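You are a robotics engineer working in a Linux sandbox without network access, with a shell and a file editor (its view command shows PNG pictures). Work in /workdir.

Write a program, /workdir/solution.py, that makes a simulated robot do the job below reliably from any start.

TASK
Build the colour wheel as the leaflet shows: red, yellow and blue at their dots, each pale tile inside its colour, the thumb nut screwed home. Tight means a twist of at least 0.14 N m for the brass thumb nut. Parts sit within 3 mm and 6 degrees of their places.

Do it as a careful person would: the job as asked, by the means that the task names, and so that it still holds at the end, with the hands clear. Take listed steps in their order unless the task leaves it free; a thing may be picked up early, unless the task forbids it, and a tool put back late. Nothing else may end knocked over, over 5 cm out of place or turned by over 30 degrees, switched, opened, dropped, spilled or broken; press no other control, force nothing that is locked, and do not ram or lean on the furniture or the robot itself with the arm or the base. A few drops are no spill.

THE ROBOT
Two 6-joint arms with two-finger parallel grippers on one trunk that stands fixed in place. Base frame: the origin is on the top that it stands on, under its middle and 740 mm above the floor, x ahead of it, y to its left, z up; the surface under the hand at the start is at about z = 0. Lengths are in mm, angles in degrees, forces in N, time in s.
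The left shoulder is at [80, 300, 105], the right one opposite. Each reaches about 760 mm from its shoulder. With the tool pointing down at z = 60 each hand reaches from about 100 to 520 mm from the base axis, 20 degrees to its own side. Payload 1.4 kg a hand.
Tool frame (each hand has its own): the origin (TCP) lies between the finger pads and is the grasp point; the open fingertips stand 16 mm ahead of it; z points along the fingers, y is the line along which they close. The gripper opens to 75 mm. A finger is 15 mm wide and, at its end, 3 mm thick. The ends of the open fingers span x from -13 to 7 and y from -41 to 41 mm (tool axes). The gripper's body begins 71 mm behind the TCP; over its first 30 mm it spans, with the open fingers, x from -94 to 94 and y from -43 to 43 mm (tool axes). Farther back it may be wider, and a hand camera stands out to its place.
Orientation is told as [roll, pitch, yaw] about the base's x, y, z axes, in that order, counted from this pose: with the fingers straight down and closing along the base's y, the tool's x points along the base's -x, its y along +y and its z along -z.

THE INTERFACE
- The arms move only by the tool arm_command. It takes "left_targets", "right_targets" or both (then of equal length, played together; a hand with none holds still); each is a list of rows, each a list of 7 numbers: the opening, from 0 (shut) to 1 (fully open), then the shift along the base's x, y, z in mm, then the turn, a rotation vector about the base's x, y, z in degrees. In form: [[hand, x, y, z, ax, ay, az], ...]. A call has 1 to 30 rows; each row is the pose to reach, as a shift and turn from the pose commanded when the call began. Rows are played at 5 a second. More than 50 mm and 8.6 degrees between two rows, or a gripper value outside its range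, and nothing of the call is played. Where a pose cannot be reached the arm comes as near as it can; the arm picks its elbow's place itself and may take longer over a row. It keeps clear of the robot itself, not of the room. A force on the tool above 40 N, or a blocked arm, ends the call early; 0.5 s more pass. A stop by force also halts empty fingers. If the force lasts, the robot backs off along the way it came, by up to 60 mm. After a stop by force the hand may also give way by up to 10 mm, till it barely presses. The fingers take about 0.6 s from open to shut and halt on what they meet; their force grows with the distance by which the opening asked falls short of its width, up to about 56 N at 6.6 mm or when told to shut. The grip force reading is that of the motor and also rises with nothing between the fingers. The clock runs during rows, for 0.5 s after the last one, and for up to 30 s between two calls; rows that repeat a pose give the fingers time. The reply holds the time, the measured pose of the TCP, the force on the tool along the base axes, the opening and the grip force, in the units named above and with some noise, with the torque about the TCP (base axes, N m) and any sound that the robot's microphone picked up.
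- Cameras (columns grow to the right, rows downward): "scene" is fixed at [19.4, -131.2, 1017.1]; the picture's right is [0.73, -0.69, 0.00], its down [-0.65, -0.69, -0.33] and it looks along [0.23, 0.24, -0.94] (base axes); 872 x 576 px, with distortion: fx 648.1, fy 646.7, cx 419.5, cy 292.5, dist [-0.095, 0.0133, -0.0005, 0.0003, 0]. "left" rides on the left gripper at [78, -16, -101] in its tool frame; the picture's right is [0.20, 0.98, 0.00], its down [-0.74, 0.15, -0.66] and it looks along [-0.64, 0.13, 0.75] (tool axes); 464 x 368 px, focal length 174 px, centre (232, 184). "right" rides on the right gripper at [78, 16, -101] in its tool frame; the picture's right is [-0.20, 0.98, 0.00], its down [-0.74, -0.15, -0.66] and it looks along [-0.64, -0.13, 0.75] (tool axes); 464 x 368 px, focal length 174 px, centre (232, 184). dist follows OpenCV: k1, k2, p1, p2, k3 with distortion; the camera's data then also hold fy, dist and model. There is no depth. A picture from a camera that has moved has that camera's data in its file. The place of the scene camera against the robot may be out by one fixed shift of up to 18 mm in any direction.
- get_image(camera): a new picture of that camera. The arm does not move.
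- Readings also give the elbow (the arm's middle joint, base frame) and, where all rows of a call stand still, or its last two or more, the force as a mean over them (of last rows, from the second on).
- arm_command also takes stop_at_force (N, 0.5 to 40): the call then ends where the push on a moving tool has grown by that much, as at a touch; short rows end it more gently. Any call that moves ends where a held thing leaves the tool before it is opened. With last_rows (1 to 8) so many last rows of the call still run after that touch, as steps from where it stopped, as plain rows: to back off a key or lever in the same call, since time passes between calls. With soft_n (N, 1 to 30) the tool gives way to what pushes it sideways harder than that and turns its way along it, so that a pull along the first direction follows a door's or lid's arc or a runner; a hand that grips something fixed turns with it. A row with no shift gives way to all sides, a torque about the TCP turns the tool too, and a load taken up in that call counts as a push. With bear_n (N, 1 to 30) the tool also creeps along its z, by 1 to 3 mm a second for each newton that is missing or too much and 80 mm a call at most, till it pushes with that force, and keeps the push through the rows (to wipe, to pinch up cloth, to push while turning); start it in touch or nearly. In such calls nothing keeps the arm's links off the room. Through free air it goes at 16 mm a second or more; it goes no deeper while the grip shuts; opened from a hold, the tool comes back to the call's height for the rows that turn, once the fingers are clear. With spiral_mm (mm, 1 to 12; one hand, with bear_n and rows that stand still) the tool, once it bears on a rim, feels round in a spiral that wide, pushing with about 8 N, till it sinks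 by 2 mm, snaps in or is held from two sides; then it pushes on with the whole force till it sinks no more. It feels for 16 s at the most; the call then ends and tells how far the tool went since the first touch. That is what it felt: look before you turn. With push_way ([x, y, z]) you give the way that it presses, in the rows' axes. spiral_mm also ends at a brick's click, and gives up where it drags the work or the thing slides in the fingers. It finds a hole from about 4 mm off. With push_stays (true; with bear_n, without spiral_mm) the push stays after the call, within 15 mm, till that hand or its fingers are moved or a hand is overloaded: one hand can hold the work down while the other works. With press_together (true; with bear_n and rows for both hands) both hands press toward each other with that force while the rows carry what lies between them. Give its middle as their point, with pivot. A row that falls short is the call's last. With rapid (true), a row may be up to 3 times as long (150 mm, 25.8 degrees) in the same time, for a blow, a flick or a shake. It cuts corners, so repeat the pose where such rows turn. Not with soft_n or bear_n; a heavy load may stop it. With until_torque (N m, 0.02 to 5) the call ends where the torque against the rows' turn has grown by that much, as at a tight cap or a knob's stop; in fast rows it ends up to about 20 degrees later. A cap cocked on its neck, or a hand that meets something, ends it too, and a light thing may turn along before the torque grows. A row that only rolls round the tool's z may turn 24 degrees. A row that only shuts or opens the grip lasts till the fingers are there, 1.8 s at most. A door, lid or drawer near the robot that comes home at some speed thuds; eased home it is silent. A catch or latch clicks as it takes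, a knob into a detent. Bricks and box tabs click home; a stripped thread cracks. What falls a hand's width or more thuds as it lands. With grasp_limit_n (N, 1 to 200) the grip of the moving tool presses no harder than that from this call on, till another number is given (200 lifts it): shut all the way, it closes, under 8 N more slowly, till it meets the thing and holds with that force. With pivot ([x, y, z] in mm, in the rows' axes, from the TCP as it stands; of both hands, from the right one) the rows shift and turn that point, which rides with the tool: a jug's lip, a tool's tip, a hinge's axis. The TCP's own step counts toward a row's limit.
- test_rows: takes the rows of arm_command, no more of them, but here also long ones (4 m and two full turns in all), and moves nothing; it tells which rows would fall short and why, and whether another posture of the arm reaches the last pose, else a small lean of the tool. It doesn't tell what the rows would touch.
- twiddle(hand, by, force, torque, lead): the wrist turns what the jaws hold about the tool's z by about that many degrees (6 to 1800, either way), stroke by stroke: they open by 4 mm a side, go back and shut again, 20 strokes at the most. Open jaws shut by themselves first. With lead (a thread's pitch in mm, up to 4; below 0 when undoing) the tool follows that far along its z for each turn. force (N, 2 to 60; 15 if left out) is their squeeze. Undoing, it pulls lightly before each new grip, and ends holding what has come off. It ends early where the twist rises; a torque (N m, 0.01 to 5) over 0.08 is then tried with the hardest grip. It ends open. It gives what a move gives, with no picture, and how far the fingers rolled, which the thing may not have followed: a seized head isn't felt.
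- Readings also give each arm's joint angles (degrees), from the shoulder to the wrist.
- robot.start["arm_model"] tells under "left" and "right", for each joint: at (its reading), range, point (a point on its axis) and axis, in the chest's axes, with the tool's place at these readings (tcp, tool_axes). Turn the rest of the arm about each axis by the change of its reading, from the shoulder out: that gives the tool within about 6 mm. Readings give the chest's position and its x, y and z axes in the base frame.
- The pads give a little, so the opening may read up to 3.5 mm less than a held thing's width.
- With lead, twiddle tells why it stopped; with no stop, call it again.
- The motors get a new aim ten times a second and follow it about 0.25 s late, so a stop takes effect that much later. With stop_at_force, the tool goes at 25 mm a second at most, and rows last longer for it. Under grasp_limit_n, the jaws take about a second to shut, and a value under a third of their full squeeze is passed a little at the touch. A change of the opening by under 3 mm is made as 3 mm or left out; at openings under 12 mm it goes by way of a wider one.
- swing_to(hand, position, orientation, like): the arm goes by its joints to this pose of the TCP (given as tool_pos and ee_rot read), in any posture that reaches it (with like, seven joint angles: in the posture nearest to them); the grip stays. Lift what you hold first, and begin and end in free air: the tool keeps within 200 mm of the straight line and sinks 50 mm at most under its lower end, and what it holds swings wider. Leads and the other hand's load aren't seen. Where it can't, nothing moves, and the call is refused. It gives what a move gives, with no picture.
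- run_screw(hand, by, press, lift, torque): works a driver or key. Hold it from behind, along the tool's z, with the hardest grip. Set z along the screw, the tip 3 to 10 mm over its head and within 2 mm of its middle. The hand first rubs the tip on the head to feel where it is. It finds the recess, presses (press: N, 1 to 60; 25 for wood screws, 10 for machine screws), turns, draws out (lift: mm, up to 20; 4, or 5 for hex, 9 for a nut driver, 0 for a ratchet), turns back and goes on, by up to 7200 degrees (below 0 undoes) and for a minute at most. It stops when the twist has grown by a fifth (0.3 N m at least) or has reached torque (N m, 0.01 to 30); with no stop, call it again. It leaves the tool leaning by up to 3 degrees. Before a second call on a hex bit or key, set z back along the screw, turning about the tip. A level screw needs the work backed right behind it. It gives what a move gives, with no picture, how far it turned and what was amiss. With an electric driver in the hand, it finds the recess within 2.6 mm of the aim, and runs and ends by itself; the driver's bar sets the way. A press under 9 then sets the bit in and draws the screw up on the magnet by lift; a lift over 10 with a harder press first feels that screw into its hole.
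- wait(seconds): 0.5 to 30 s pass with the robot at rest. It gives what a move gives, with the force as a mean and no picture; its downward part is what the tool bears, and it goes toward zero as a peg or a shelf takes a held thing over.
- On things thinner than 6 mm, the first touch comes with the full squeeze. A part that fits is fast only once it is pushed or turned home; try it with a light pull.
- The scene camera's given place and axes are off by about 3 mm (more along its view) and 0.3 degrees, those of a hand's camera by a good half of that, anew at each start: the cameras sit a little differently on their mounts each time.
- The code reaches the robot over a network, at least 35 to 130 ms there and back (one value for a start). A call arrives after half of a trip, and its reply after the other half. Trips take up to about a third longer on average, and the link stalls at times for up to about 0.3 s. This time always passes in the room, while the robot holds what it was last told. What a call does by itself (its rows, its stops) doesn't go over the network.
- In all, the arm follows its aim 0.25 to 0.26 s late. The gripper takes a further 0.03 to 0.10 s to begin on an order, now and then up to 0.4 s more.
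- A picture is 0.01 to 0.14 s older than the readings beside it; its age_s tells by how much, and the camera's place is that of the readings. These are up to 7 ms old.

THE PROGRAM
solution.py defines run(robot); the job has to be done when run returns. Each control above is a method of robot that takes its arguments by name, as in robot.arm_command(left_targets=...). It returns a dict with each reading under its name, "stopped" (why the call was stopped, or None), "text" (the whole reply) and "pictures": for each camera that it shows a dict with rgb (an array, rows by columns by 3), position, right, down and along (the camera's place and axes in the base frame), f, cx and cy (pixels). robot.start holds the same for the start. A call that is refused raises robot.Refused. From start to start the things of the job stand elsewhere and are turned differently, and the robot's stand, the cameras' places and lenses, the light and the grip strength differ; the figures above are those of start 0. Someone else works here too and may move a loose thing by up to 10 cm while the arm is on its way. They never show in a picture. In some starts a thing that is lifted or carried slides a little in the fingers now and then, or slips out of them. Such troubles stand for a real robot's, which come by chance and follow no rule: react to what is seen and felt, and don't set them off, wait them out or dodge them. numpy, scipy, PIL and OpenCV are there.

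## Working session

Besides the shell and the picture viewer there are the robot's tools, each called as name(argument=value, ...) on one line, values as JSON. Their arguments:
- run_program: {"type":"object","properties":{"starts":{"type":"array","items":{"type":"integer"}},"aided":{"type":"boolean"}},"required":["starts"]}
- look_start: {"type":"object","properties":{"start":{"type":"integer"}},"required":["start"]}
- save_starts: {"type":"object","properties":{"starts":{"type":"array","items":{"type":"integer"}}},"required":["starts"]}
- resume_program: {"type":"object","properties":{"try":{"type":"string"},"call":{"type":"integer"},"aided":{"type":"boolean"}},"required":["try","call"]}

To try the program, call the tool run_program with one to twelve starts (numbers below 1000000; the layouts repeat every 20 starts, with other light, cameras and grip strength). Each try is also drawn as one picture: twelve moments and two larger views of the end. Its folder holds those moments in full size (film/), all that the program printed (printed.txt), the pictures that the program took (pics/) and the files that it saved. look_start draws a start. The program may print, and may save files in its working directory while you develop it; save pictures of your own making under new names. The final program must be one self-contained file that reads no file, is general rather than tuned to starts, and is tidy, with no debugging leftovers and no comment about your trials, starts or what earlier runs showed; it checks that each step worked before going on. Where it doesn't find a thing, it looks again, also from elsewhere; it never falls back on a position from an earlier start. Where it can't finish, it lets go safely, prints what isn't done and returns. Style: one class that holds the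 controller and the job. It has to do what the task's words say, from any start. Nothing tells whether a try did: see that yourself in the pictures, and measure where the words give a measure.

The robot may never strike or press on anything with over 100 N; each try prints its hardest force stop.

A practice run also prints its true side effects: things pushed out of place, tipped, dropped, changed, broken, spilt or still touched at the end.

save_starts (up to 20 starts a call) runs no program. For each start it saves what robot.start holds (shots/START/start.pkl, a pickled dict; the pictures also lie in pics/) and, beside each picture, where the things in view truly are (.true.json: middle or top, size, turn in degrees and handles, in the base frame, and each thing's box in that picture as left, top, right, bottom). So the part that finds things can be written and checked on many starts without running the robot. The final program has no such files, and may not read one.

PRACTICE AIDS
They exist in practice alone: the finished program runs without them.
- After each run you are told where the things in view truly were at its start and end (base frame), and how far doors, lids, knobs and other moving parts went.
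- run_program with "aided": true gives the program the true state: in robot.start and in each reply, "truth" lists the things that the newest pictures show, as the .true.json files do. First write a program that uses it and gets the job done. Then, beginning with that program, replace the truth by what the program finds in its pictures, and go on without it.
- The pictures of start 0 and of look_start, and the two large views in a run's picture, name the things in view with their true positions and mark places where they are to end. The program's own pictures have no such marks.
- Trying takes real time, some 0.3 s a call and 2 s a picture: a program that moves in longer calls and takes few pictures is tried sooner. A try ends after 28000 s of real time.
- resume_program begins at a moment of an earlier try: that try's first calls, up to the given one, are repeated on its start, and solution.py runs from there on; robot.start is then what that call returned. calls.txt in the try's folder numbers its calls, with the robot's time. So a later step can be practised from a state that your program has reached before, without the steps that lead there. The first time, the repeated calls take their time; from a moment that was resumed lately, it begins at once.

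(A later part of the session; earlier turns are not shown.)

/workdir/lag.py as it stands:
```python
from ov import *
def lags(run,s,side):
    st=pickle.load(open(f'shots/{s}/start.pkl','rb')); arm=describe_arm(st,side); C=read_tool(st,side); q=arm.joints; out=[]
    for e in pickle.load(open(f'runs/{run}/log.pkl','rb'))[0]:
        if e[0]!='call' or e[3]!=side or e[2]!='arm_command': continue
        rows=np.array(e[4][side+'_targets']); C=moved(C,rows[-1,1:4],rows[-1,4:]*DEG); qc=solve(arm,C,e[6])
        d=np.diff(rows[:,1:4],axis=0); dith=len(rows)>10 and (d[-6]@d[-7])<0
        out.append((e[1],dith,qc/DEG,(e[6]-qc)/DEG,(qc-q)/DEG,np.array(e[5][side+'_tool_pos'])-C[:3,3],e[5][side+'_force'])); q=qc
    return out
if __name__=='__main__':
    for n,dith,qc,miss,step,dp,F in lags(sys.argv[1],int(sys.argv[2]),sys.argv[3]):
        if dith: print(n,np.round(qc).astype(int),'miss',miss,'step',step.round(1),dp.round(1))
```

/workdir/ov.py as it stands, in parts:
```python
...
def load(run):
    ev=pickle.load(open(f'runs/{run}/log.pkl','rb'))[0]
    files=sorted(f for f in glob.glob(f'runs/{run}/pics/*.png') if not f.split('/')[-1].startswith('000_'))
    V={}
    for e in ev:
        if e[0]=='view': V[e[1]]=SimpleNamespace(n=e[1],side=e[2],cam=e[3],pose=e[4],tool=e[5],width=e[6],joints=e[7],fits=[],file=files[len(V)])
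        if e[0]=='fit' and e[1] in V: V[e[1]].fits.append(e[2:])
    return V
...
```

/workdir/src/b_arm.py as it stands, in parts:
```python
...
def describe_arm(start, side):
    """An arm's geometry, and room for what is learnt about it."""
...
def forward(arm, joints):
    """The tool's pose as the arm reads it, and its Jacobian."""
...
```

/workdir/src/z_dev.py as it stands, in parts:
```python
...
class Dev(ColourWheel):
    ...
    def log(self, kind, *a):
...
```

```bash
cd /workdir && cat > stiff.py <<'E'
from lag import *
for run,s,side in (('007_start0',0,'left'),('007_start1',1,'left'),('007_start9',9,'left'),('007_start13',13,'left'),('006_start1',1,'right'),('006_start9',9,'right')):
    st=pickle.load(open(f'shots/{s}/start.pkl','rb')); arm=describe_arm(st,side)
    ev={e[1]:e for e in pickle.load(open(f'runs/{run}/log.pkl','rb'))[0] if e[0]=='call'}; M=[];T=[];DI=[]
    for n,dith,qc,miss,step,dp,F in lags(run,s,side):
        e=ev[n]; J=forward(arm,e[6])[1]; T.append(J.T@np.r_[np.array(F)/1000,e[5][side+'_ft_torque']]); M.append(miss); DI.append(dith)
    M,T=np.array(M),np.array(T); out=[]
    for j in range(6):
        A=np.c_[M[:,j],np.ones(len(M))]; c=np.linalg.lstsq(A,T[:,j],rcond=None)[0]; out.append('%.3f(%.2f,r%.2f)'%(c[0],c[1],np.corrcoef(M[:,j],T[:,j])[0,1]))
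    P=M[~np.array(DI)]
    print(run,side,*out,'\n   plain |miss| 80%',np.percentile(abs(P),80,axis=0),'mean',P.mean(0))
E
python3 stiff.py
```

```text
007_start0 left 0.558(-0.05,r0.51) 1.096(-0.07,r0.86) 1.043(0.08,r0.85) 0.070(0.12,r0.17) 0.058(0.00,r0.27) 0.092(-0.01,r0.48) 
   plain |miss| 80% [0.26 0.66 0.59 0.54 0.6  0.43] mean [ 0.03  0.09  0.16 -0.06 -0.21 -0.  ]
007_start1 left 0.296(0.06,r0.16) 0.639(0.03,r0.56) 0.809(-0.05,r0.65) -0.096(0.12,r-0.15) 0.068(-0.01,r0.20) 0.077(-0.01,r0.20) 
   plain |miss| 80% [0.2  0.67 0.92 0.79 0.46 0.34] mean [-0.03  0.07  0.42 -0.29 -0.15 -0.05]
007_start9 left 0.041(-0.02,r0.03) 0.253(0.06,r0.29) 0.963(0.11,r0.74) -0.153(0.19,r-0.17) 0.099(0.04,r0.31) 0.126(-0.02,r0.33) 
   plain |miss| 80% [0.24 0.9  0.86 0.7  0.45 0.38] mean [-0.04  0.07  0.18 -0.1  -0.1  -0.13]
007_start13 left 0.232(0.06,r0.13) 0.221(0.09,r0.23) 0.893(0.11,r0.58) -0.128(0.16,r-0.13) 0.053(0.00,r0.15) 0.071(-0.04,r0.14) 
   plain |miss| 80% [0.19 0.69 0.93 0.76 0.38 0.29] mean [ 0.01  0.13  0.23 -0.23 -0.08  0.02]
006_start1 right 0.661(0.00,r0.60) 1.096(0.06,r0.84) 1.172(-0.21,r0.77) 0.055(0.12,r0.11) 0.128(-0.00,r0.64) 0.049(-0.01,r0.22) 
   plain |miss| 80% [0.23 0.9  0.72 0.66 0.51 0.52] mean [-0.06 -0.12  0.1   0.15 -0.05 -0.08]
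006_start9 right 0.387(-0.03,r0.25) 0.133(-0.07,r0.17) 0.743(-0.13,r0.60) -0.231(0.00,r-0.18) 0.075(0.01,r0.17) 0.066(0.01,r0.21) 
   plain |miss| 80% [0.25 0.94 0.8  0.59 0.39 0.42] mean [-0.04  0.06  0.15 -0.02  0.03  0.  ]
```

```bash
cd /workdir && ls && wc -l src/* && cat build.py && cat src/a_head.py
```

```text
build.py
bundle.py
dev.py
exp_body.py
exp_in.py
exp_lib.py
fitb.py
fitk.py
fk2.py
fr.py
geo.py
geo2.py
geo3.py
kin.py
lag.py
ov.py
pics
runs
shots
solution.py
src
start0
stiff.py
tmp
tp.py
tplan.py
tv.py
  435 src/a_head.py
   89 src/b_arm.py
  527 src/c_job.py
   59 src/z_dev.py
 1110 total
"""build.py final | dev [main.py [run_dir ncall]]"""
import sys,re,pickle,base64,zlib
from types import SimpleNamespace
src=''.join(open(f'src/{n}.py').read() for n in ('a_head','b_arm','c_job'))
if sys.argv[1]=='final':
    src=''.join(l for l in src.splitlines(True) if '#DEV' not in l)
else:
    state=None
    if len(sys.argv)>3:
        state=base64.b64encode(zlib.compress(pickle.load(open(sys.argv[3]+'/log.pkl','rb'))[1][int(sys.argv[4])][1])).decode()
    src+=open('src/z_dev.py').read()+f'STATE = {state!r}\n'
    src+=open(sys.argv[2]).read() if len(sys.argv)>2 else 'def MAIN(job): job.build()\n'
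compile(src,'solution.py','exec')
open('solution.py','w').write(src); print(len(src.splitlines()),'lines')
"""Build the colour wheel: twelve tiles, then spacer, pointer and thumb nut, in the leaflet's order.

The arms' readings are degrees off and their joints stick, so each arm is first calibrated against
the board's white lattice. Parts are found by fitting their edges in the hand cameras' pictures, and
a held part is lined up with its place in one and the same picture. Lengths in mm, angles in radians
unless a name or call says otherwise; a pose is a 4 x 4 matrix.
"""
from types import SimpleNamespace

import cv2
import numpy as np
from scipy.optimize import least_squares
from scipy.spatial.transform import Rotation

DEG = np.pi / 180
DOWN = np.diag([-1.0, 1.0, -1.0, 1.0])      # the tool with its fingers straight down
JOINTS = [0, 1, 3, 4, 5, 6]                 # the readings that belong to real joints
DITHER = np.array([0.7, 1.2, -1.2, 0.9, 0.7, 0.9]) * DEG    # just beyond each joint's friction
TIP = 16.0                                  # fingertips ahead of the TCP
OPEN = 75.0                                 # the widest opening
FINGER = np.array([[5, 0, 16], [-6, 0, 16], [5, 3, 16], [-6, 3, 16], [10, 0, -58], [10, 23, -58],
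                   [-62, 0, -58], [-62, 23, -58], [10, 0, -72], [10, 24, -72]], float)
BODY = np.array([[-94, -43, -71], [-94, 43, -71], [94, -35, -85], [94, 35, -85]], float)    # the hand's corners

TRAY_Z, POCKET_Z, LATTICE_Z, POST_Z = 4.0, 11.5, 19.5, 69.5
BOARD_RADIUS, DOT_RADIUS = 116.0, 107.0
# Direction of each colour's pocket from the red dot, and the tiles' hues, in degrees.
POCKETS = {"red": 0, "purple": 60, "blue": 120, "green": 180, "yellow": 240, "orange": 300}
HUES = {"red": 358, "orange": 24, "yellow": 54, "green": 132, "blue": 216, "purple": 275}
TILE_ORDER = ["blue", "yellow", "red", "purple", "green", "orange"]


# ---------------------------------------------------------------------------------------- geometry

def pose_of(shift=(0, 0, 0), turn=(0, 0, 0)):
    """The pose with this translation and rotation vector."""
    pose = np.eye(4)
    pose[:3, :3] = cv2.Rodrigues(np.array(turn, float))[0]
    pose[:3, 3] = shift
    return pose


def level_pose(x, y, z, yaw):
    return pose_of((x, y, z), (0, 0, yaw))


def inverse(pose):
    result = np.eye(4)
    result[:3, :3] = pose[:3, :3].T
    result[:3, 3] = -pose[:3, :3].T @ pose[:3, 3]
    return result


def turn_of(pose):
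    return Rotation.from_matrix(pose[:3, :3]).as_rotvec()


def offset_of(pose):
    """Translation and rotation vector as six numbers."""
    return np.r_[pose[:3, 3], turn_of(pose)]


def yaw_of(pose):
    return np.arctan2(pose[1, 0] - pose[0, 1], pose[0, 0] + pose[1, 1])


def tilt_of(pose):
    return np.arccos(np.clip(abs(pose[2, 2]), 0, 1))


def levelled(pose, z):
    return level_pose(pose[0, 3], pose[1, 3], z, yaw_of(pose))


def moved(pose, shift=(0, 0, 0), turn=(0, 0, 0)):
    """The pose turned about its own origin and shifted, both in base axes."""
    result = pose_of(turn=turn) @ pose
    result[:3, 3] = pose[:3, 3] + shift
    return result


def at_height(pose, z):
    return moved(pose, (0, 0, z - pose[2, 3]))


def between(a, b, share):
    return moved(a, share * (b[:3, 3] - a[:3, 3]), share * turn_of(b @ inverse(a)))


def carry(pose, points):
    return points @ pose[:3, :3].T + pose[:3, 3]


def gap(a, b):
    """Horizontal distance between two poses."""
    return np.hypot(*(a[:2, 3] - b[:2, 3]))


def wrap(angle, period=2 * np.pi):
    return (angle + period / 2) % period - period / 2


def axes_pose(axes, position):
    u, _, v = np.linalg.svd(np.array(axes, float).T)
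    pose = np.eye(4)
    pose[:3, :3] = u @ v
    pose[:3, 3] = position
    return pose


def read_tool(reply, side):
    turn = Rotation.from_euler("xyz", reply[side + "_ee_rot"], degrees=True).as_rotvec()
    return pose_of(reply[side + "_tool_pos"], turn) @ DOWN


def read_camera(picture):
    return axes_pose([picture["right"], picture["down"], picture["along"]], picture["position"])


# ------------------------------------------------------------------------------- shapes of the parts

def fan(first, last, count):
    angles = np.linspace(first, last, count)
    return np.c_[np.cos(angles), np.sin(angles)]


def circle(count):
    return fan(0, 2 * np.pi * (1 - 1 / count), count)


def raised(points, z):
    return np.c_[points, np.full(len(points), float(z))]


def along(normals):
    """Directions of an outline with these outward normals."""
    return raised(np.c_[-normals[:, 1], normals[:, 0]], 0)


def sector_outline(inner, outer, inset, spacing):
    """Points and outward normals of a sixth of a ring, centred on the x axis."""
    points, normals = [], []
    for radius, sign in ((outer, 1), (inner, -1)):
        half = np.pi / 6 - np.arcsin((inset + 1.8) / radius)
        rays = fan(-half, half, int(2 * half * radius / spacing) + 2)
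        points.append(rays * radius)
        normals.append(rays * sign)
    for sign in (1, -1):
        ray, normal = np.array([0.75 ** 0.5, sign * 0.5]), np.array([-0.5, sign * 0.75 ** 0.5])
        radii = np.linspace(inner + 1.8, outer - 1.8, int((outer - inner) / spacing))
        points.append(radii[:, None] * ray - inset * normal)
        normals.append(np.tile(normal, (len(radii), 1)))
    return np.vstack(points), np.vstack(normals)


def blade_outline():
    x = np.linspace(16, 70, 16)
    points = np.c_[x, 9.5 - x / 9]
    normals = np.tile(np.array([1, 9]) / np.hypot(1, 9), (len(x), 1))
    flips = [(1, 1), (1, -1), (-1, 1), (-1, -1)]
    return np.vstack([points * f for f in flips]), np.vstack([normals * f for f in flips])


def make_shape(radius, foot, top, hole, grip_z, period, outline=None, plate=None, seat_radius=0.0):
    """An upright cylinder (knob, hub or body) and perhaps a flat plate; the origin is under the cylinder."""
    points, normals = outline or (circle(24) * radius, circle(24))
    points = points - (seat_radius, 0)
    return SimpleNamespace(radius=radius, foot=foot, top=top, hole=hole, grip_z=grip_z, period=period,
                           points=points, normals=normals, plate=plate, seat_radius=seat_radius,
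                           face=plate[1] if plate else top, span=np.linalg.norm(points, axis=1).max() + 2)


LARGE = make_shape(6.5, 10, 27, 0, 26.0, 2 * np.pi, sector_outline(58.7, 97.3, 2.7, 2.6), (0, 10), 78.0)
SMALL = make_shape(6.5, 10, 27, 0, 26.0, 2 * np.pi, sector_outline(22.7, 53.3, 2.7, 1.8), (0, 10), 38.0)
SPACER = make_shape(11.9, 0, 24, 4.4, 25.0, 0)
POINTER = make_shape(13.0, 0, 14, 5.3, 19.0, np.pi, blade_outline(), (1.5, 8.4))
NUT = make_shape(13.7, 0, 14, 4.2, 19.0, 0)


def part_edges(shape, eye):
    """Points and directions of the edges that show from an eye given in the part's frame."""
    points, directions = [], []

    def add(xy, normals, z, shown):
        points.append(raised(xy[shown], z))
        directions.append(along(normals[shown]))

    def facing(xy, normals):
        return ((eye[:2] - xy) * normals).sum(1) > 0.22 * eye[2]

    if shape.plate:
        xy, normals = shape.points, shape.normals
        for z, shown in ((shape.plate[1], True), (shape.plate[0], facing(xy, normals))):
            sight = (eye[:2] - xy) * (shape.top - z) / (eye[2] - z)
            nearest = np.clip(-(xy * sight).sum(1) / ((sight ** 2).sum(1) + 1e-9), 0, 1)
            clear = np.linalg.norm(xy + nearest[:, None] * sight, axis=1) > shape.radius + 2
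            add(xy, normals, z, shown & clear)
    rays = circle(int(shape.radius * 3))
    add(rays * shape.radius, rays, shape.top, slice(None))
    if shape.hole:
        add(circle(16) * shape.hole, circle(16), shape.top, slice(None))
    if shape is not POINTER:
        add(rays * shape.radius, rays, shape.foot, facing(rays * shape.radius, rays))
        if np.hypot(*eye[:2]) > 0.3 * eye[2]:
            heights = np.arange(shape.foot + 2, shape.top - 1, 2.5)
            flank = np.arccos(min(1, shape.radius / np.hypot(*eye[:2])))
            for angle in np.arctan2(eye[1], eye[0]) + np.array([flank, -flank]):
                points.append(np.c_[np.tile(fan(angle, angle, 1) * shape.radius, (len(heights), 1)), heights])
                directions.append(np.tile([0, 0, 1.0], (len(heights), 1)))
    return np.vstack(points), np.vstack(directions)


def board_edges():
    """Edges of the white lattice and its dots, at z = 0, each running with the white on its left."""
    points, normals = [circle(200) * BOARD_RADIUS], [circle(200)]
    for colour, angle in POCKETS.items():
        turn = level_pose(0, 0, 0, angle * DEG)[:2, :2].T
        for inner, outer in ((58, 98), (22, 54)):
            xy, out = sector_outline(inner, outer, 2, 3.5)
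            points.append(xy @ turn)
            normals.append(-out @ turn)
        if angle % 120 == 0:
            points.append((circle(14) * 6.5 + (DOT_RADIUS, 0)) @ turn)
            normals.append(-circle(14) @ turn)
    return raised(np.vstack(points), 0), along(np.vstack(normals))


BOARD_EDGES = board_edges()


# ------------------------------------------------------------------------------------------ pictures

def project(view, points):
    """Pixels of points given in the base frame; points behind the camera land outside the picture."""
    local = (points - view.pose[:3, 3]) @ view.pose[:3, :3]
    pixels = view.f * local[..., :2] / np.maximum(local[..., 2:], 1) + view.centre
    return np.where(local[..., 2:] > 1, np.clip(pixels, -4000, 4000), -4000.0)


def sample(image, pixels, outside=0):
    pixels = np.atleast_2d(pixels).astype(np.float32)
    grid = pixels.reshape(len(pixels), -1, 2)
    values = cv2.remap(image, grid, None, cv2.INTER_LINEAR, borderMode=cv2.BORDER_CONSTANT,
                       borderValue=(outside,) * 4)
    return values.reshape(pixels.shape[:-1] + image.shape[2:])


def cover(mask, pixels, margin):
    """Mark the convex hull of these pixels, and a margin round it."""
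    hull = cv2.convexHull(np.round(pixels).astype(np.int32))
    cv2.fillConvexPoly(mask, hull, 1)
    cv2.polylines(mask, [hull], True, 1, 2 * margin + 1)


def top_view(view, centre, half, z, scale):
    """The picture laid onto a level plane (rows along x, columns along y), where it's valid, and the grid."""
    steps = np.arange(-half, half, 1 / scale)
    x, y = np.meshgrid(centre[0] + steps, centre[1] + steps, indexing="ij")
    grid = np.stack([x, y, np.full_like(x, z)], -1)
    pixels = project(view, grid)
    return sample(view.image, pixels), sample(view.hidden, pixels, 1) == 0, grid


def peaks(score, count, radius, least):
    """Indices of the highest local maxima."""
    tops = (score == cv2.dilate(score, np.ones((2 * radius + 1,) * 2))) & (score > least)
    places = np.argwhere(tops)
    return [tuple(p) for p in places[np.argsort(-score[tops])[:count]]]


def seek_edges(view, hidden, points, directions, reach, white):
    """Look across each model edge for one in the picture: where it should be, its normal, how far off it is."""
    pixels = project(view, points)
    usable = sample(hidden, pixels, 1) == 0
    points, pixels = points[usable], pixels[usable]
    if len(points) == 0:
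        return points, pixels, pixels, np.zeros(0)
    run = project(view, points + 0.3 * directions[usable]) - pixels
    run /= np.linalg.norm(run, axis=1, keepdims=True) + 1e-9
    normals = np.c_[-run[:, 1], run[:, 0]]
    steps = np.arange(-np.ceil(2 * reach) - 2, np.ceil(2 * reach) + 3) / 2
    line = pixels[:, None] + normals[:, None] * steps[:, None]
    profile = sum(sample(view.image, line + side * run[:, None]) for side in (-1, 0, 1)) / 3
    if white:
        slope = profile[:, :-2].min(2) - profile[:, 2:].min(2)
    else:
        slope = np.linalg.norm(profile[:, :-2] - profile[:, 2:], axis=2)
    slope *= sample(hidden, line[:, 1:-1], 1) == 0
    before, middle, after, steps = slope[:, :-2], slope[:, 1:-1], slope[:, 2:], steps[2:-2]
    strength = np.where((middle >= before) & (middle >= after) & (middle > 5), middle, 0)
    worth = np.sqrt(strength) if white else np.minimum(strength, 30)
    best = np.argmax(worth * np.exp(-0.5 * (steps / reach) ** 2), axis=1)
    a, b, c, found = (values[np.arange(len(best)), best] for values in (before, middle, after, strength))
    offsets = steps[best] + 0.25 * (a - c) / np.minimum(a - 2 * b + c, -1e-6)
    return points, pixels, normals, np.where(found > 0, offsets, np.nan)


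def fit_edges(view, shape, pose, sigma, reaches=(4, 2.5, 1.5, 1.5), hidden=None, prior=None):
    """Refine the pose of a part (or of the board, without a shape) until its edges lie on the picture's.

    sigma is the spread (mm, degrees; in the thing's own axes) round the prior, which is the given pose
    unless named. The result tells how many edge points were in sight and which share of them matched.
    """
    hidden = view.hidden if hidden is None else hidden
    from_prior = inverse(pose if prior is None else prior)
    firmness = np.diag(1 / (np.array(sigma, float) * [1, 1, 1, DEG, DEG, DEG]) ** 2)
    information, share, count = firmness, 0.0, 0
    for reach in reaches:
        local, directions = part_edges(shape, carry(inverse(pose), view.pose[:3, 3])) if shape else BOARD_EDGES
        points, pixels, normals, offsets = seek_edges(view, hidden, carry(pose, local),
                                                      directions @ pose[:3, :3].T, reach, shape is None)
        count, found = len(points), np.isfinite(offsets)
        if found.sum() < 8:
            return SimpleNamespace(pose=pose, share=0.0, count=count, information=firmness)
        points, normals, offsets = points[found], normals[found], offsets[found]
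        seen = carry(inverse(view.pose), points)
        pull = np.c_[normals, -(normals * seen[:, :2]).sum(1) / seen[:, 2]] * view.f / seen[:, 2:]
        pull = pull @ view.pose[:3, :3].T @ pose[:3, :3]
        jacobian = np.c_[pull, np.cross(carry(inverse(pose), points), pull)]
        so_far, step = offset_of(from_prior @ pose), np.zeros(6)
        for width in reach * np.array([1, 0.6, 0.4, 0.3, 0.3]):
            weights = 1 / (1 + ((offsets - jacobian @ step) / width) ** 2) / (0.4 * reach) ** 2
            information = jacobian.T @ (jacobian * weights[:, None]) + firmness
            step = np.linalg.solve(information, jacobian.T @ (weights * offsets) - firmness @ so_far)
        pose = pose @ pose_of(step[:3], step[3:])
        share = (abs(offsets - jacobian @ step) < 0.7).sum() / count
    return SimpleNamespace(pose=pose, share=share, count=count, information=information)


def colour_of(view, shape, pose):
    """Hue (degrees), saturation and brightness (0 to 1) of a part's upper face."""
    if shape.plate:
        xy = shape.points - shape.normals * (1.0 if shape is POINTER else 3.0)
    else:
        xy = shape.normals * (shape.radius + shape.hole) / 2
    pixels = project(view, carry(pose, raised(xy, shape.face)))
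    shown = sample(view.hidden, pixels, 1) == 0
    if not shown.any():
        return np.zeros(3)
    rgb = np.median(sample(view.image, pixels[shown]), axis=0) / 255
    return cv2.cvtColor(rgb.astype(np.float32).reshape(1, 1, 3), cv2.COLOR_RGB2HSV).ravel()


def spot_parts(view, shape, floor, centre, half, count):
    """Things of this shape lying on a floor near the centre, the best matches first."""
    scale = 0.7
    image, valid, grid = top_view(view, centre, half + shape.span, floor + shape.face, scale)
    dx, dy = (cv2.Sobel(image, cv2.CV_32F, *order) / 8 for order in ((0, 1), (1, 0)))
    weight = cv2.erode(valid.astype(np.uint8), np.ones((3, 3))) / ((dx ** 2 + dy ** 2).sum(2) + 40)
    fields = [cv2.GaussianBlur((field.sum(2) * weight).astype(np.float32), (0, 0), 0.9)
              for field in (dx ** 2 - dy ** 2, 2 * dx * dy)]
    points, normals = shape.points, shape.normals
    if shape.hole:
        points, normals = np.vstack([points, circle(8) * shape.hole]), np.vstack([normals, circle(8)])
    middle = int(shape.span * scale) + 1
    yaws = np.arange(0, shape.period - 1e-6, 3.5 / shape.span) if shape.period else [0.0]
    best, best_yaw = np.zeros(valid.shape, np.float32), np.zeros(valid.shape)
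    for yaw in yaws:
        turn = level_pose(0, 0, 0, yaw)[:2, :2].T
        cells = tuple(np.round(points @ turn * scale).astype(int).T + middle)
        doubled = 2 * (np.arctan2(normals[:, 1], normals[:, 0]) + yaw)
        score = 0
        for field, wave in zip(fields, (np.cos, np.sin)):
            kernel = np.zeros((2 * middle + 1,) * 2, np.float32)
            np.add.at(kernel, cells, wave(doubled) / len(points))
            score = score + cv2.filter2D(field, -1, kernel, borderType=cv2.BORDER_CONSTANT)
        best_yaw[score > best] = yaw
        best = np.maximum(best, score)
    fits = []
    for cell in peaks(best, count, 2, 0.2):
        away = np.r_[grid[cell][:2] - view.pose[:2, 3], 0] / (view.pose[2, 3] - floor)
        for slide in (0, 5):
            start = level_pose(*(np.r_[grid[cell][:2], floor] + slide * away), best_yaw[cell])
            fits.append(fit_edges(view, shape, start, (20, 20, 1.5, 0.7, 0.7, 20), (3, 2, 1.5)))
    found = []
    for fit in sorted(fits, key=lambda fit: -fit.share):
        if fit.share > 0.45 and fit.count > 30 and all(gap(fit.pose, other.pose) > 18 for other in found):
            fit.colour = colour_of(view, shape, fit.pose)
            found.append(fit)
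    return found


def turn_to_dots(view, pose):
    """The board's pose turned in sixths till its x axis points at the red dot, and how clear that is."""
    rays = raised(circle(6) * DOT_RADIUS, 0)
    pixels = project(view, carry(pose, rays))
    beside = project(view, carry(pose @ level_pose(0, 0, 0, 8 * DEG), rays))
    shown = (sample(view.hidden, pixels, 1) == 0) & (sample(view.hidden, beside, 1) == 0)
    ratio = (sample(view.image, pixels) + 5) / (sample(view.image, beside) + 5)
    tints = np.array([[1, 0.3, 0.3], [1, 1, 1], [0.35, 0.5, 0.95], [1, 1, 1], [1, 0.95, 0.35], [1, 1, 1]])
    ratio /= ratio.max(1, keepdims=True)
    misfit = [(((np.roll(ratio, -k, 0) - tints) ** 2).sum(1) * np.roll(shown, -k)).sum() for k in range(6)]
    first, second = np.argsort(misfit)[:2]
    return pose @ level_pose(0, 0, 0, first * np.pi / 3), misfit[second] - misfit[first]


def spot_board(view, pivot, tilts):
    """Search a whole picture for the board, allowing for a hand that leans by these tilts about the pivot."""
    scale, trials = 0.4, []
    radii = np.hypot(*np.mgrid[-52:53, -52:53]) / scale
    rim, around = (radii > 99) & (radii < 115), (abs(radii - DOT_RADIUS) > 11) & (abs(radii - DOT_RADIUS) < 21)
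    for tilt in tilts:
        lean = pose_of(pivot, np.r_[tilt, 0]) @ pose_of(-pivot)
        leaning = SimpleNamespace(**{**vars(view), "pose": lean @ view.pose})
        image, valid, grid = top_view(leaning, pivot, 400, LATTICE_Z, scale)
        whiteness = image.min(2) / (image.max(2) + 30) * valid
        sums = [[cv2.filter2D(layer.astype(np.float32), -1, (band / band.sum()).astype(np.float32),
                              borderType=cv2.BORDER_CONSTANT) for layer in (whiteness, valid)]
                for band in (rim, around)]
        (inside, inside_seen), (outside, outside_seen) = sums
        score = (inside / (inside_seen + 1e-3) - outside / (outside_seen + 1e-3)) * np.sqrt(abs(inside_seen))
        score[np.minimum(inside_seen, outside_seen) < 0.25] = 0
        trials += [(score[cell], inverse(lean), grid[cell]) for cell in peaks(score, 2, 8, 0.03)]
    spread = 0.7 if len(tilts) == 1 else 4
    sigma, fits = (30, 30, 4 * spread, spread, spread, 30), []
    for _, unlean, centre in sorted(trials, key=lambda trial: -trial[0])[:4]:
        for yaw in np.arange(0, 60, 10) * DEG:
            fits.append(fit_edges(view, None, unlean @ level_pose(*centre, yaw), sigma, (9, 6, 4, 2.5, 1.5)))
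    best = max(fits, key=lambda fit: fit.share * fit.count, default=None)
    if best is None or best.share < 0.5 or best.count < 150:
        return None
    pose, clarity = turn_to_dots(view, best.pose)
    return fit_edges(view, None, pose, sigma, (2, 1.5)) if clarity > 0.12 else None


def make_view(picture, pose, tool, opening):
    """A hand camera's picture with its true pose, and the pixels that the gripper hides."""
    image = cv2.GaussianBlur(np.asarray(picture["rgb"], np.float32), (0, 0), 0.6)
    view = SimpleNamespace(image=image, pose=pose, f=picture["f"],
                           centre=np.array([picture["cx"], picture["cy"]]) - 0.5,
                           hidden=np.ones(image.shape[:2], np.uint8))
    view.hidden[3:int(0.68 * len(image)), 3:-3] = 0
    for side in (1, -1):
        cover(view.hidden, project(view, carry(tool, (FINGER + (0, opening / 2, 0)) * (1, side, 1))), 3)
    return view
```

```bash
cd /workdir && cat src/b_arm.py && cat src/z_dev.py
```

```text
# -------------------------------------------------------------------------------------------- an arm

def describe_arm(start, side):
    """An arm's geometry, and room for what is learnt about it."""
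    model, chest = start["arm_model"][side], np.array(start["chest position"])
    axes, tool = np.array(model["axis"], float)[JOINTS], read_tool(start, side)
    arm = SimpleNamespace(side=side, sign=1 if side == "left" else -1,
                          at=np.radians(model["at"])[JOINTS], limits=np.radians(model["range"])[JOINTS],
                          axes=axes / np.linalg.norm(axes, axis=1, keepdims=True),
                          points=np.array(model["point"])[JOINTS] + chest,
                          home=axes_pose(model["tool_axes"], model["tcp"] + chest),
                          mount=inverse(tool) @ read_camera(start["pictures"][side]),
                          errors=np.zeros(13), aim=tool, opening=OPEN, board=None, parked=False)
    arm.joints = solve(arm, tool, arm.at)
    return arm


def forward(arm, joints):
    """The tool's pose as the arm reads it, and its Jacobian."""
    pose, axes, points = np.eye(4), [], []
    for axis, point, angle in zip(arm.axes, arm.points, joints - arm.at):
        axes.append(pose[:3, :3] @ axis)
        points.append(pose[:3, :3] @ point + pose[:3, 3])
        link = pose_of(turn=axis * angle)
        link[:3, 3] = point - link[:3, :3] @ point
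        pose = pose @ link
    pose = pose @ arm.home
    return pose, np.vstack([np.cross(axes, pose[:3, 3] - points).T, np.transpose(axes)])


def solve(arm, pose, joints):
    """Joint readings for a pose as the arm reads it, or None."""
    for _ in range(25):
        now, jacobian = forward(arm, joints)
        miss = np.r_[pose[:3, 3] - now[:3, 3], turn_of(pose @ inverse(now))]
        if abs(miss).max() < 1e-3:
            return joints
        step = np.linalg.lstsq(jacobian, miss, rcond=None)[0]
        joints = joints + step * min(1, 0.5 / abs(step).max())
    return None


def true_tool(arm, joints, errors=None):
    """Where the tool really is. The errors are six joint offsets, six of the camera's mount and a height."""
    errors = arm.errors if errors is None else errors
    return moved(forward(arm, joints + errors[:6])[0], (0, 0, errors[12]))


def true_mount(arm, errors=None):
    errors = arm.errors if errors is None else errors
    return arm.mount @ pose_of(errors[6:9], errors[9:12])


def bearing(arm, pose):
    """Direction from the arm's base to a pose."""
    return np.arctan2(pose[1, 3] - arm.points[0, 1], pose[0, 3] - arm.points[0, 0])


def joints_for(arm, tool):
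    """Joint readings that truly bring the tool to this pose, whatever the joints' limits, or None."""
    heading = bearing(arm, tool @ pose_of((-44, 0, -120)))
    roll = wrap(yaw_of(tool @ DOWN) - heading)
    seed = np.r_[heading / arm.axes[0, 2], np.radians([25, 85, 60, 90]), roll / arm.axes[5, 2]]
    joints = solve(arm, moved(tool, (0, 0, -arm.errors[12])), seed)
    return None if joints is None else joints - arm.errors[:6]


def leeway(arm, joints):
    """How far the joints are from their limits."""
    if joints is None:
        return -np.inf
    return min((joints - arm.limits[:, 0]).min(), (arm.limits[:, 1] - joints).min())


def joints_leaning(arm, tool):
    """Joint readings for the pose, with the fingers leaning outward as far as the wrist's limit demands."""
    heading = bearing(arm, tool)
    for lean in np.arange(0, 45, 2) * DEG:
        joints = joints_for(arm, moved(tool, turn=lean * np.array([np.sin(heading), -np.cos(heading), 0])))
        if leeway(arm, joints) > 2 * DEG:
            return joints
    return None


def grasp_of(shape, yaw, lean):
    """The tool's pose in a part's frame."""
    return level_pose(0, 0, shape.grip_z + 5 * np.sin(lean) + TIP * (np.cos(lean) - 1), yaw) @ DOWN @ pose_of(turn=(0, -lean, 0))


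import pickle, traceback, time as _time, base64, zlib
np.set_printoptions(precision=2, suppress=True, linewidth=200)
def _fmt(v):
    if isinstance(v, (float, np.floating)): return '%.2f' % v
    if isinstance(v, (np.ndarray, list, tuple)):
        try: return '[' + ' '.join('%.2f' % x for x in np.ravel(v)) + ']'
        except Exception: return str(v)
    return str(v)
def _shape_name(s): return None if s is None else [n for n in ('LARGE', 'SMALL', 'SPACER', 'POINTER', 'NUT') if globals()[n] is s][0]
class Dev(ColourWheel):
    def __init__(self, robot):
        self.events = []; self.ncall = 0; self.npic = 0; self.out = open('notes.txt', 'w'); self.states = {}; self.t0 = _time.time()
        if STATE is None: super().__init__(robot)
        else:
            self.robot, self.reply = robot, robot.start
            d = pickle.loads(zlib.decompress(base64.b64decode(STATE)))
            for p in d['parts']: p.shape = globals()[p.shape]
            vars(self).update(d)
            if 'left_width' not in self.reply: self.reply = d['last_reply']
    def note(self, *a):
        print('%6.1f c%d p%d' % (self.reply['time_s'], self.ncall, self.npic), *map(_fmt, a), file=self.out, flush=True)
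    def log(self, kind, *a):
        if kind == 'call':
            self.ncall += 1
            control, arm, args = a
            r = {k: v for k, v in self.reply.items() if k not in ('pictures', 'truth')}
            self.events.append(('call', self.ncall, control, arm.side, args, r, arm.joints))
            if self.reply['stopped']: self.note('STOPPED', self.reply['stopped'])
            elif 'short' in self.reply['text'] or 'reach' in self.reply['text']: self.note('TEXT', self.reply['text'][:300].replace('\n', ' | '))
        elif kind == 'view':
            self.ncall += 1; self.npic += 1
            arm, picture, view = a
            self.events.append(('view', self.npic, arm.side, dict(f=picture['f'], cx=picture['cx'], cy=picture['cy']), view.pose, self.tool(arm), self.width(arm), arm.joints, self.ncall))
        elif kind == 'fit':
            self.events.append(('fit', self.npic, _shape_name(a[0]), a[1].pose, a[1].share, a[1].count))
    def checkpoint(self, name):
        d = {k: v for k, v in vars(self).items() if k not in ('robot', 'reply', 'events', 'out', 'states', 't0')}
        d['last_reply'] = {k: v for k, v in self.reply.items() if k not in ('pictures', 'truth')}
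        shapes = [p.shape for p in self.parts]
        for p in self.parts: p.shape = _shape_name(p.shape)
        self.states[self.ncall] = (name, pickle.dumps(d))
        for p, s in zip(self.parts, shapes): p.shape = s
        self.note('CHECKPOINT', name)
    def probe(self, arm, seat):
        view = self.look(arm); board, grip = arm.board, self.grip
        if self.check_grip(arm, view) and self.find_board(arm, view):
            self.note('  probe', offset_of(inverse(arm.board @ seat) @ self.tool(arm) @ self.grip) / [1, 1, 1, DEG, DEG, DEG], 'board moved', offset_of(inverse(board) @ arm.board) / [1, 1, 1, DEG, DEG, DEG])
        arm.board, self.grip = board, grip
def run(robot):
    job = Dev(robot)
    try:
        MAIN(job)
    except Exception:
        traceback.print_exc(); print(traceback.format_exc()[-700:])
    job.note('END real', _time.time() - job.t0)
    pickle.dump((job.events, job.states), open('log.pkl', 'wb'))
    print('time', job.reply['time_s'], 'placed', sum(p.placed for p in job.parts))
```

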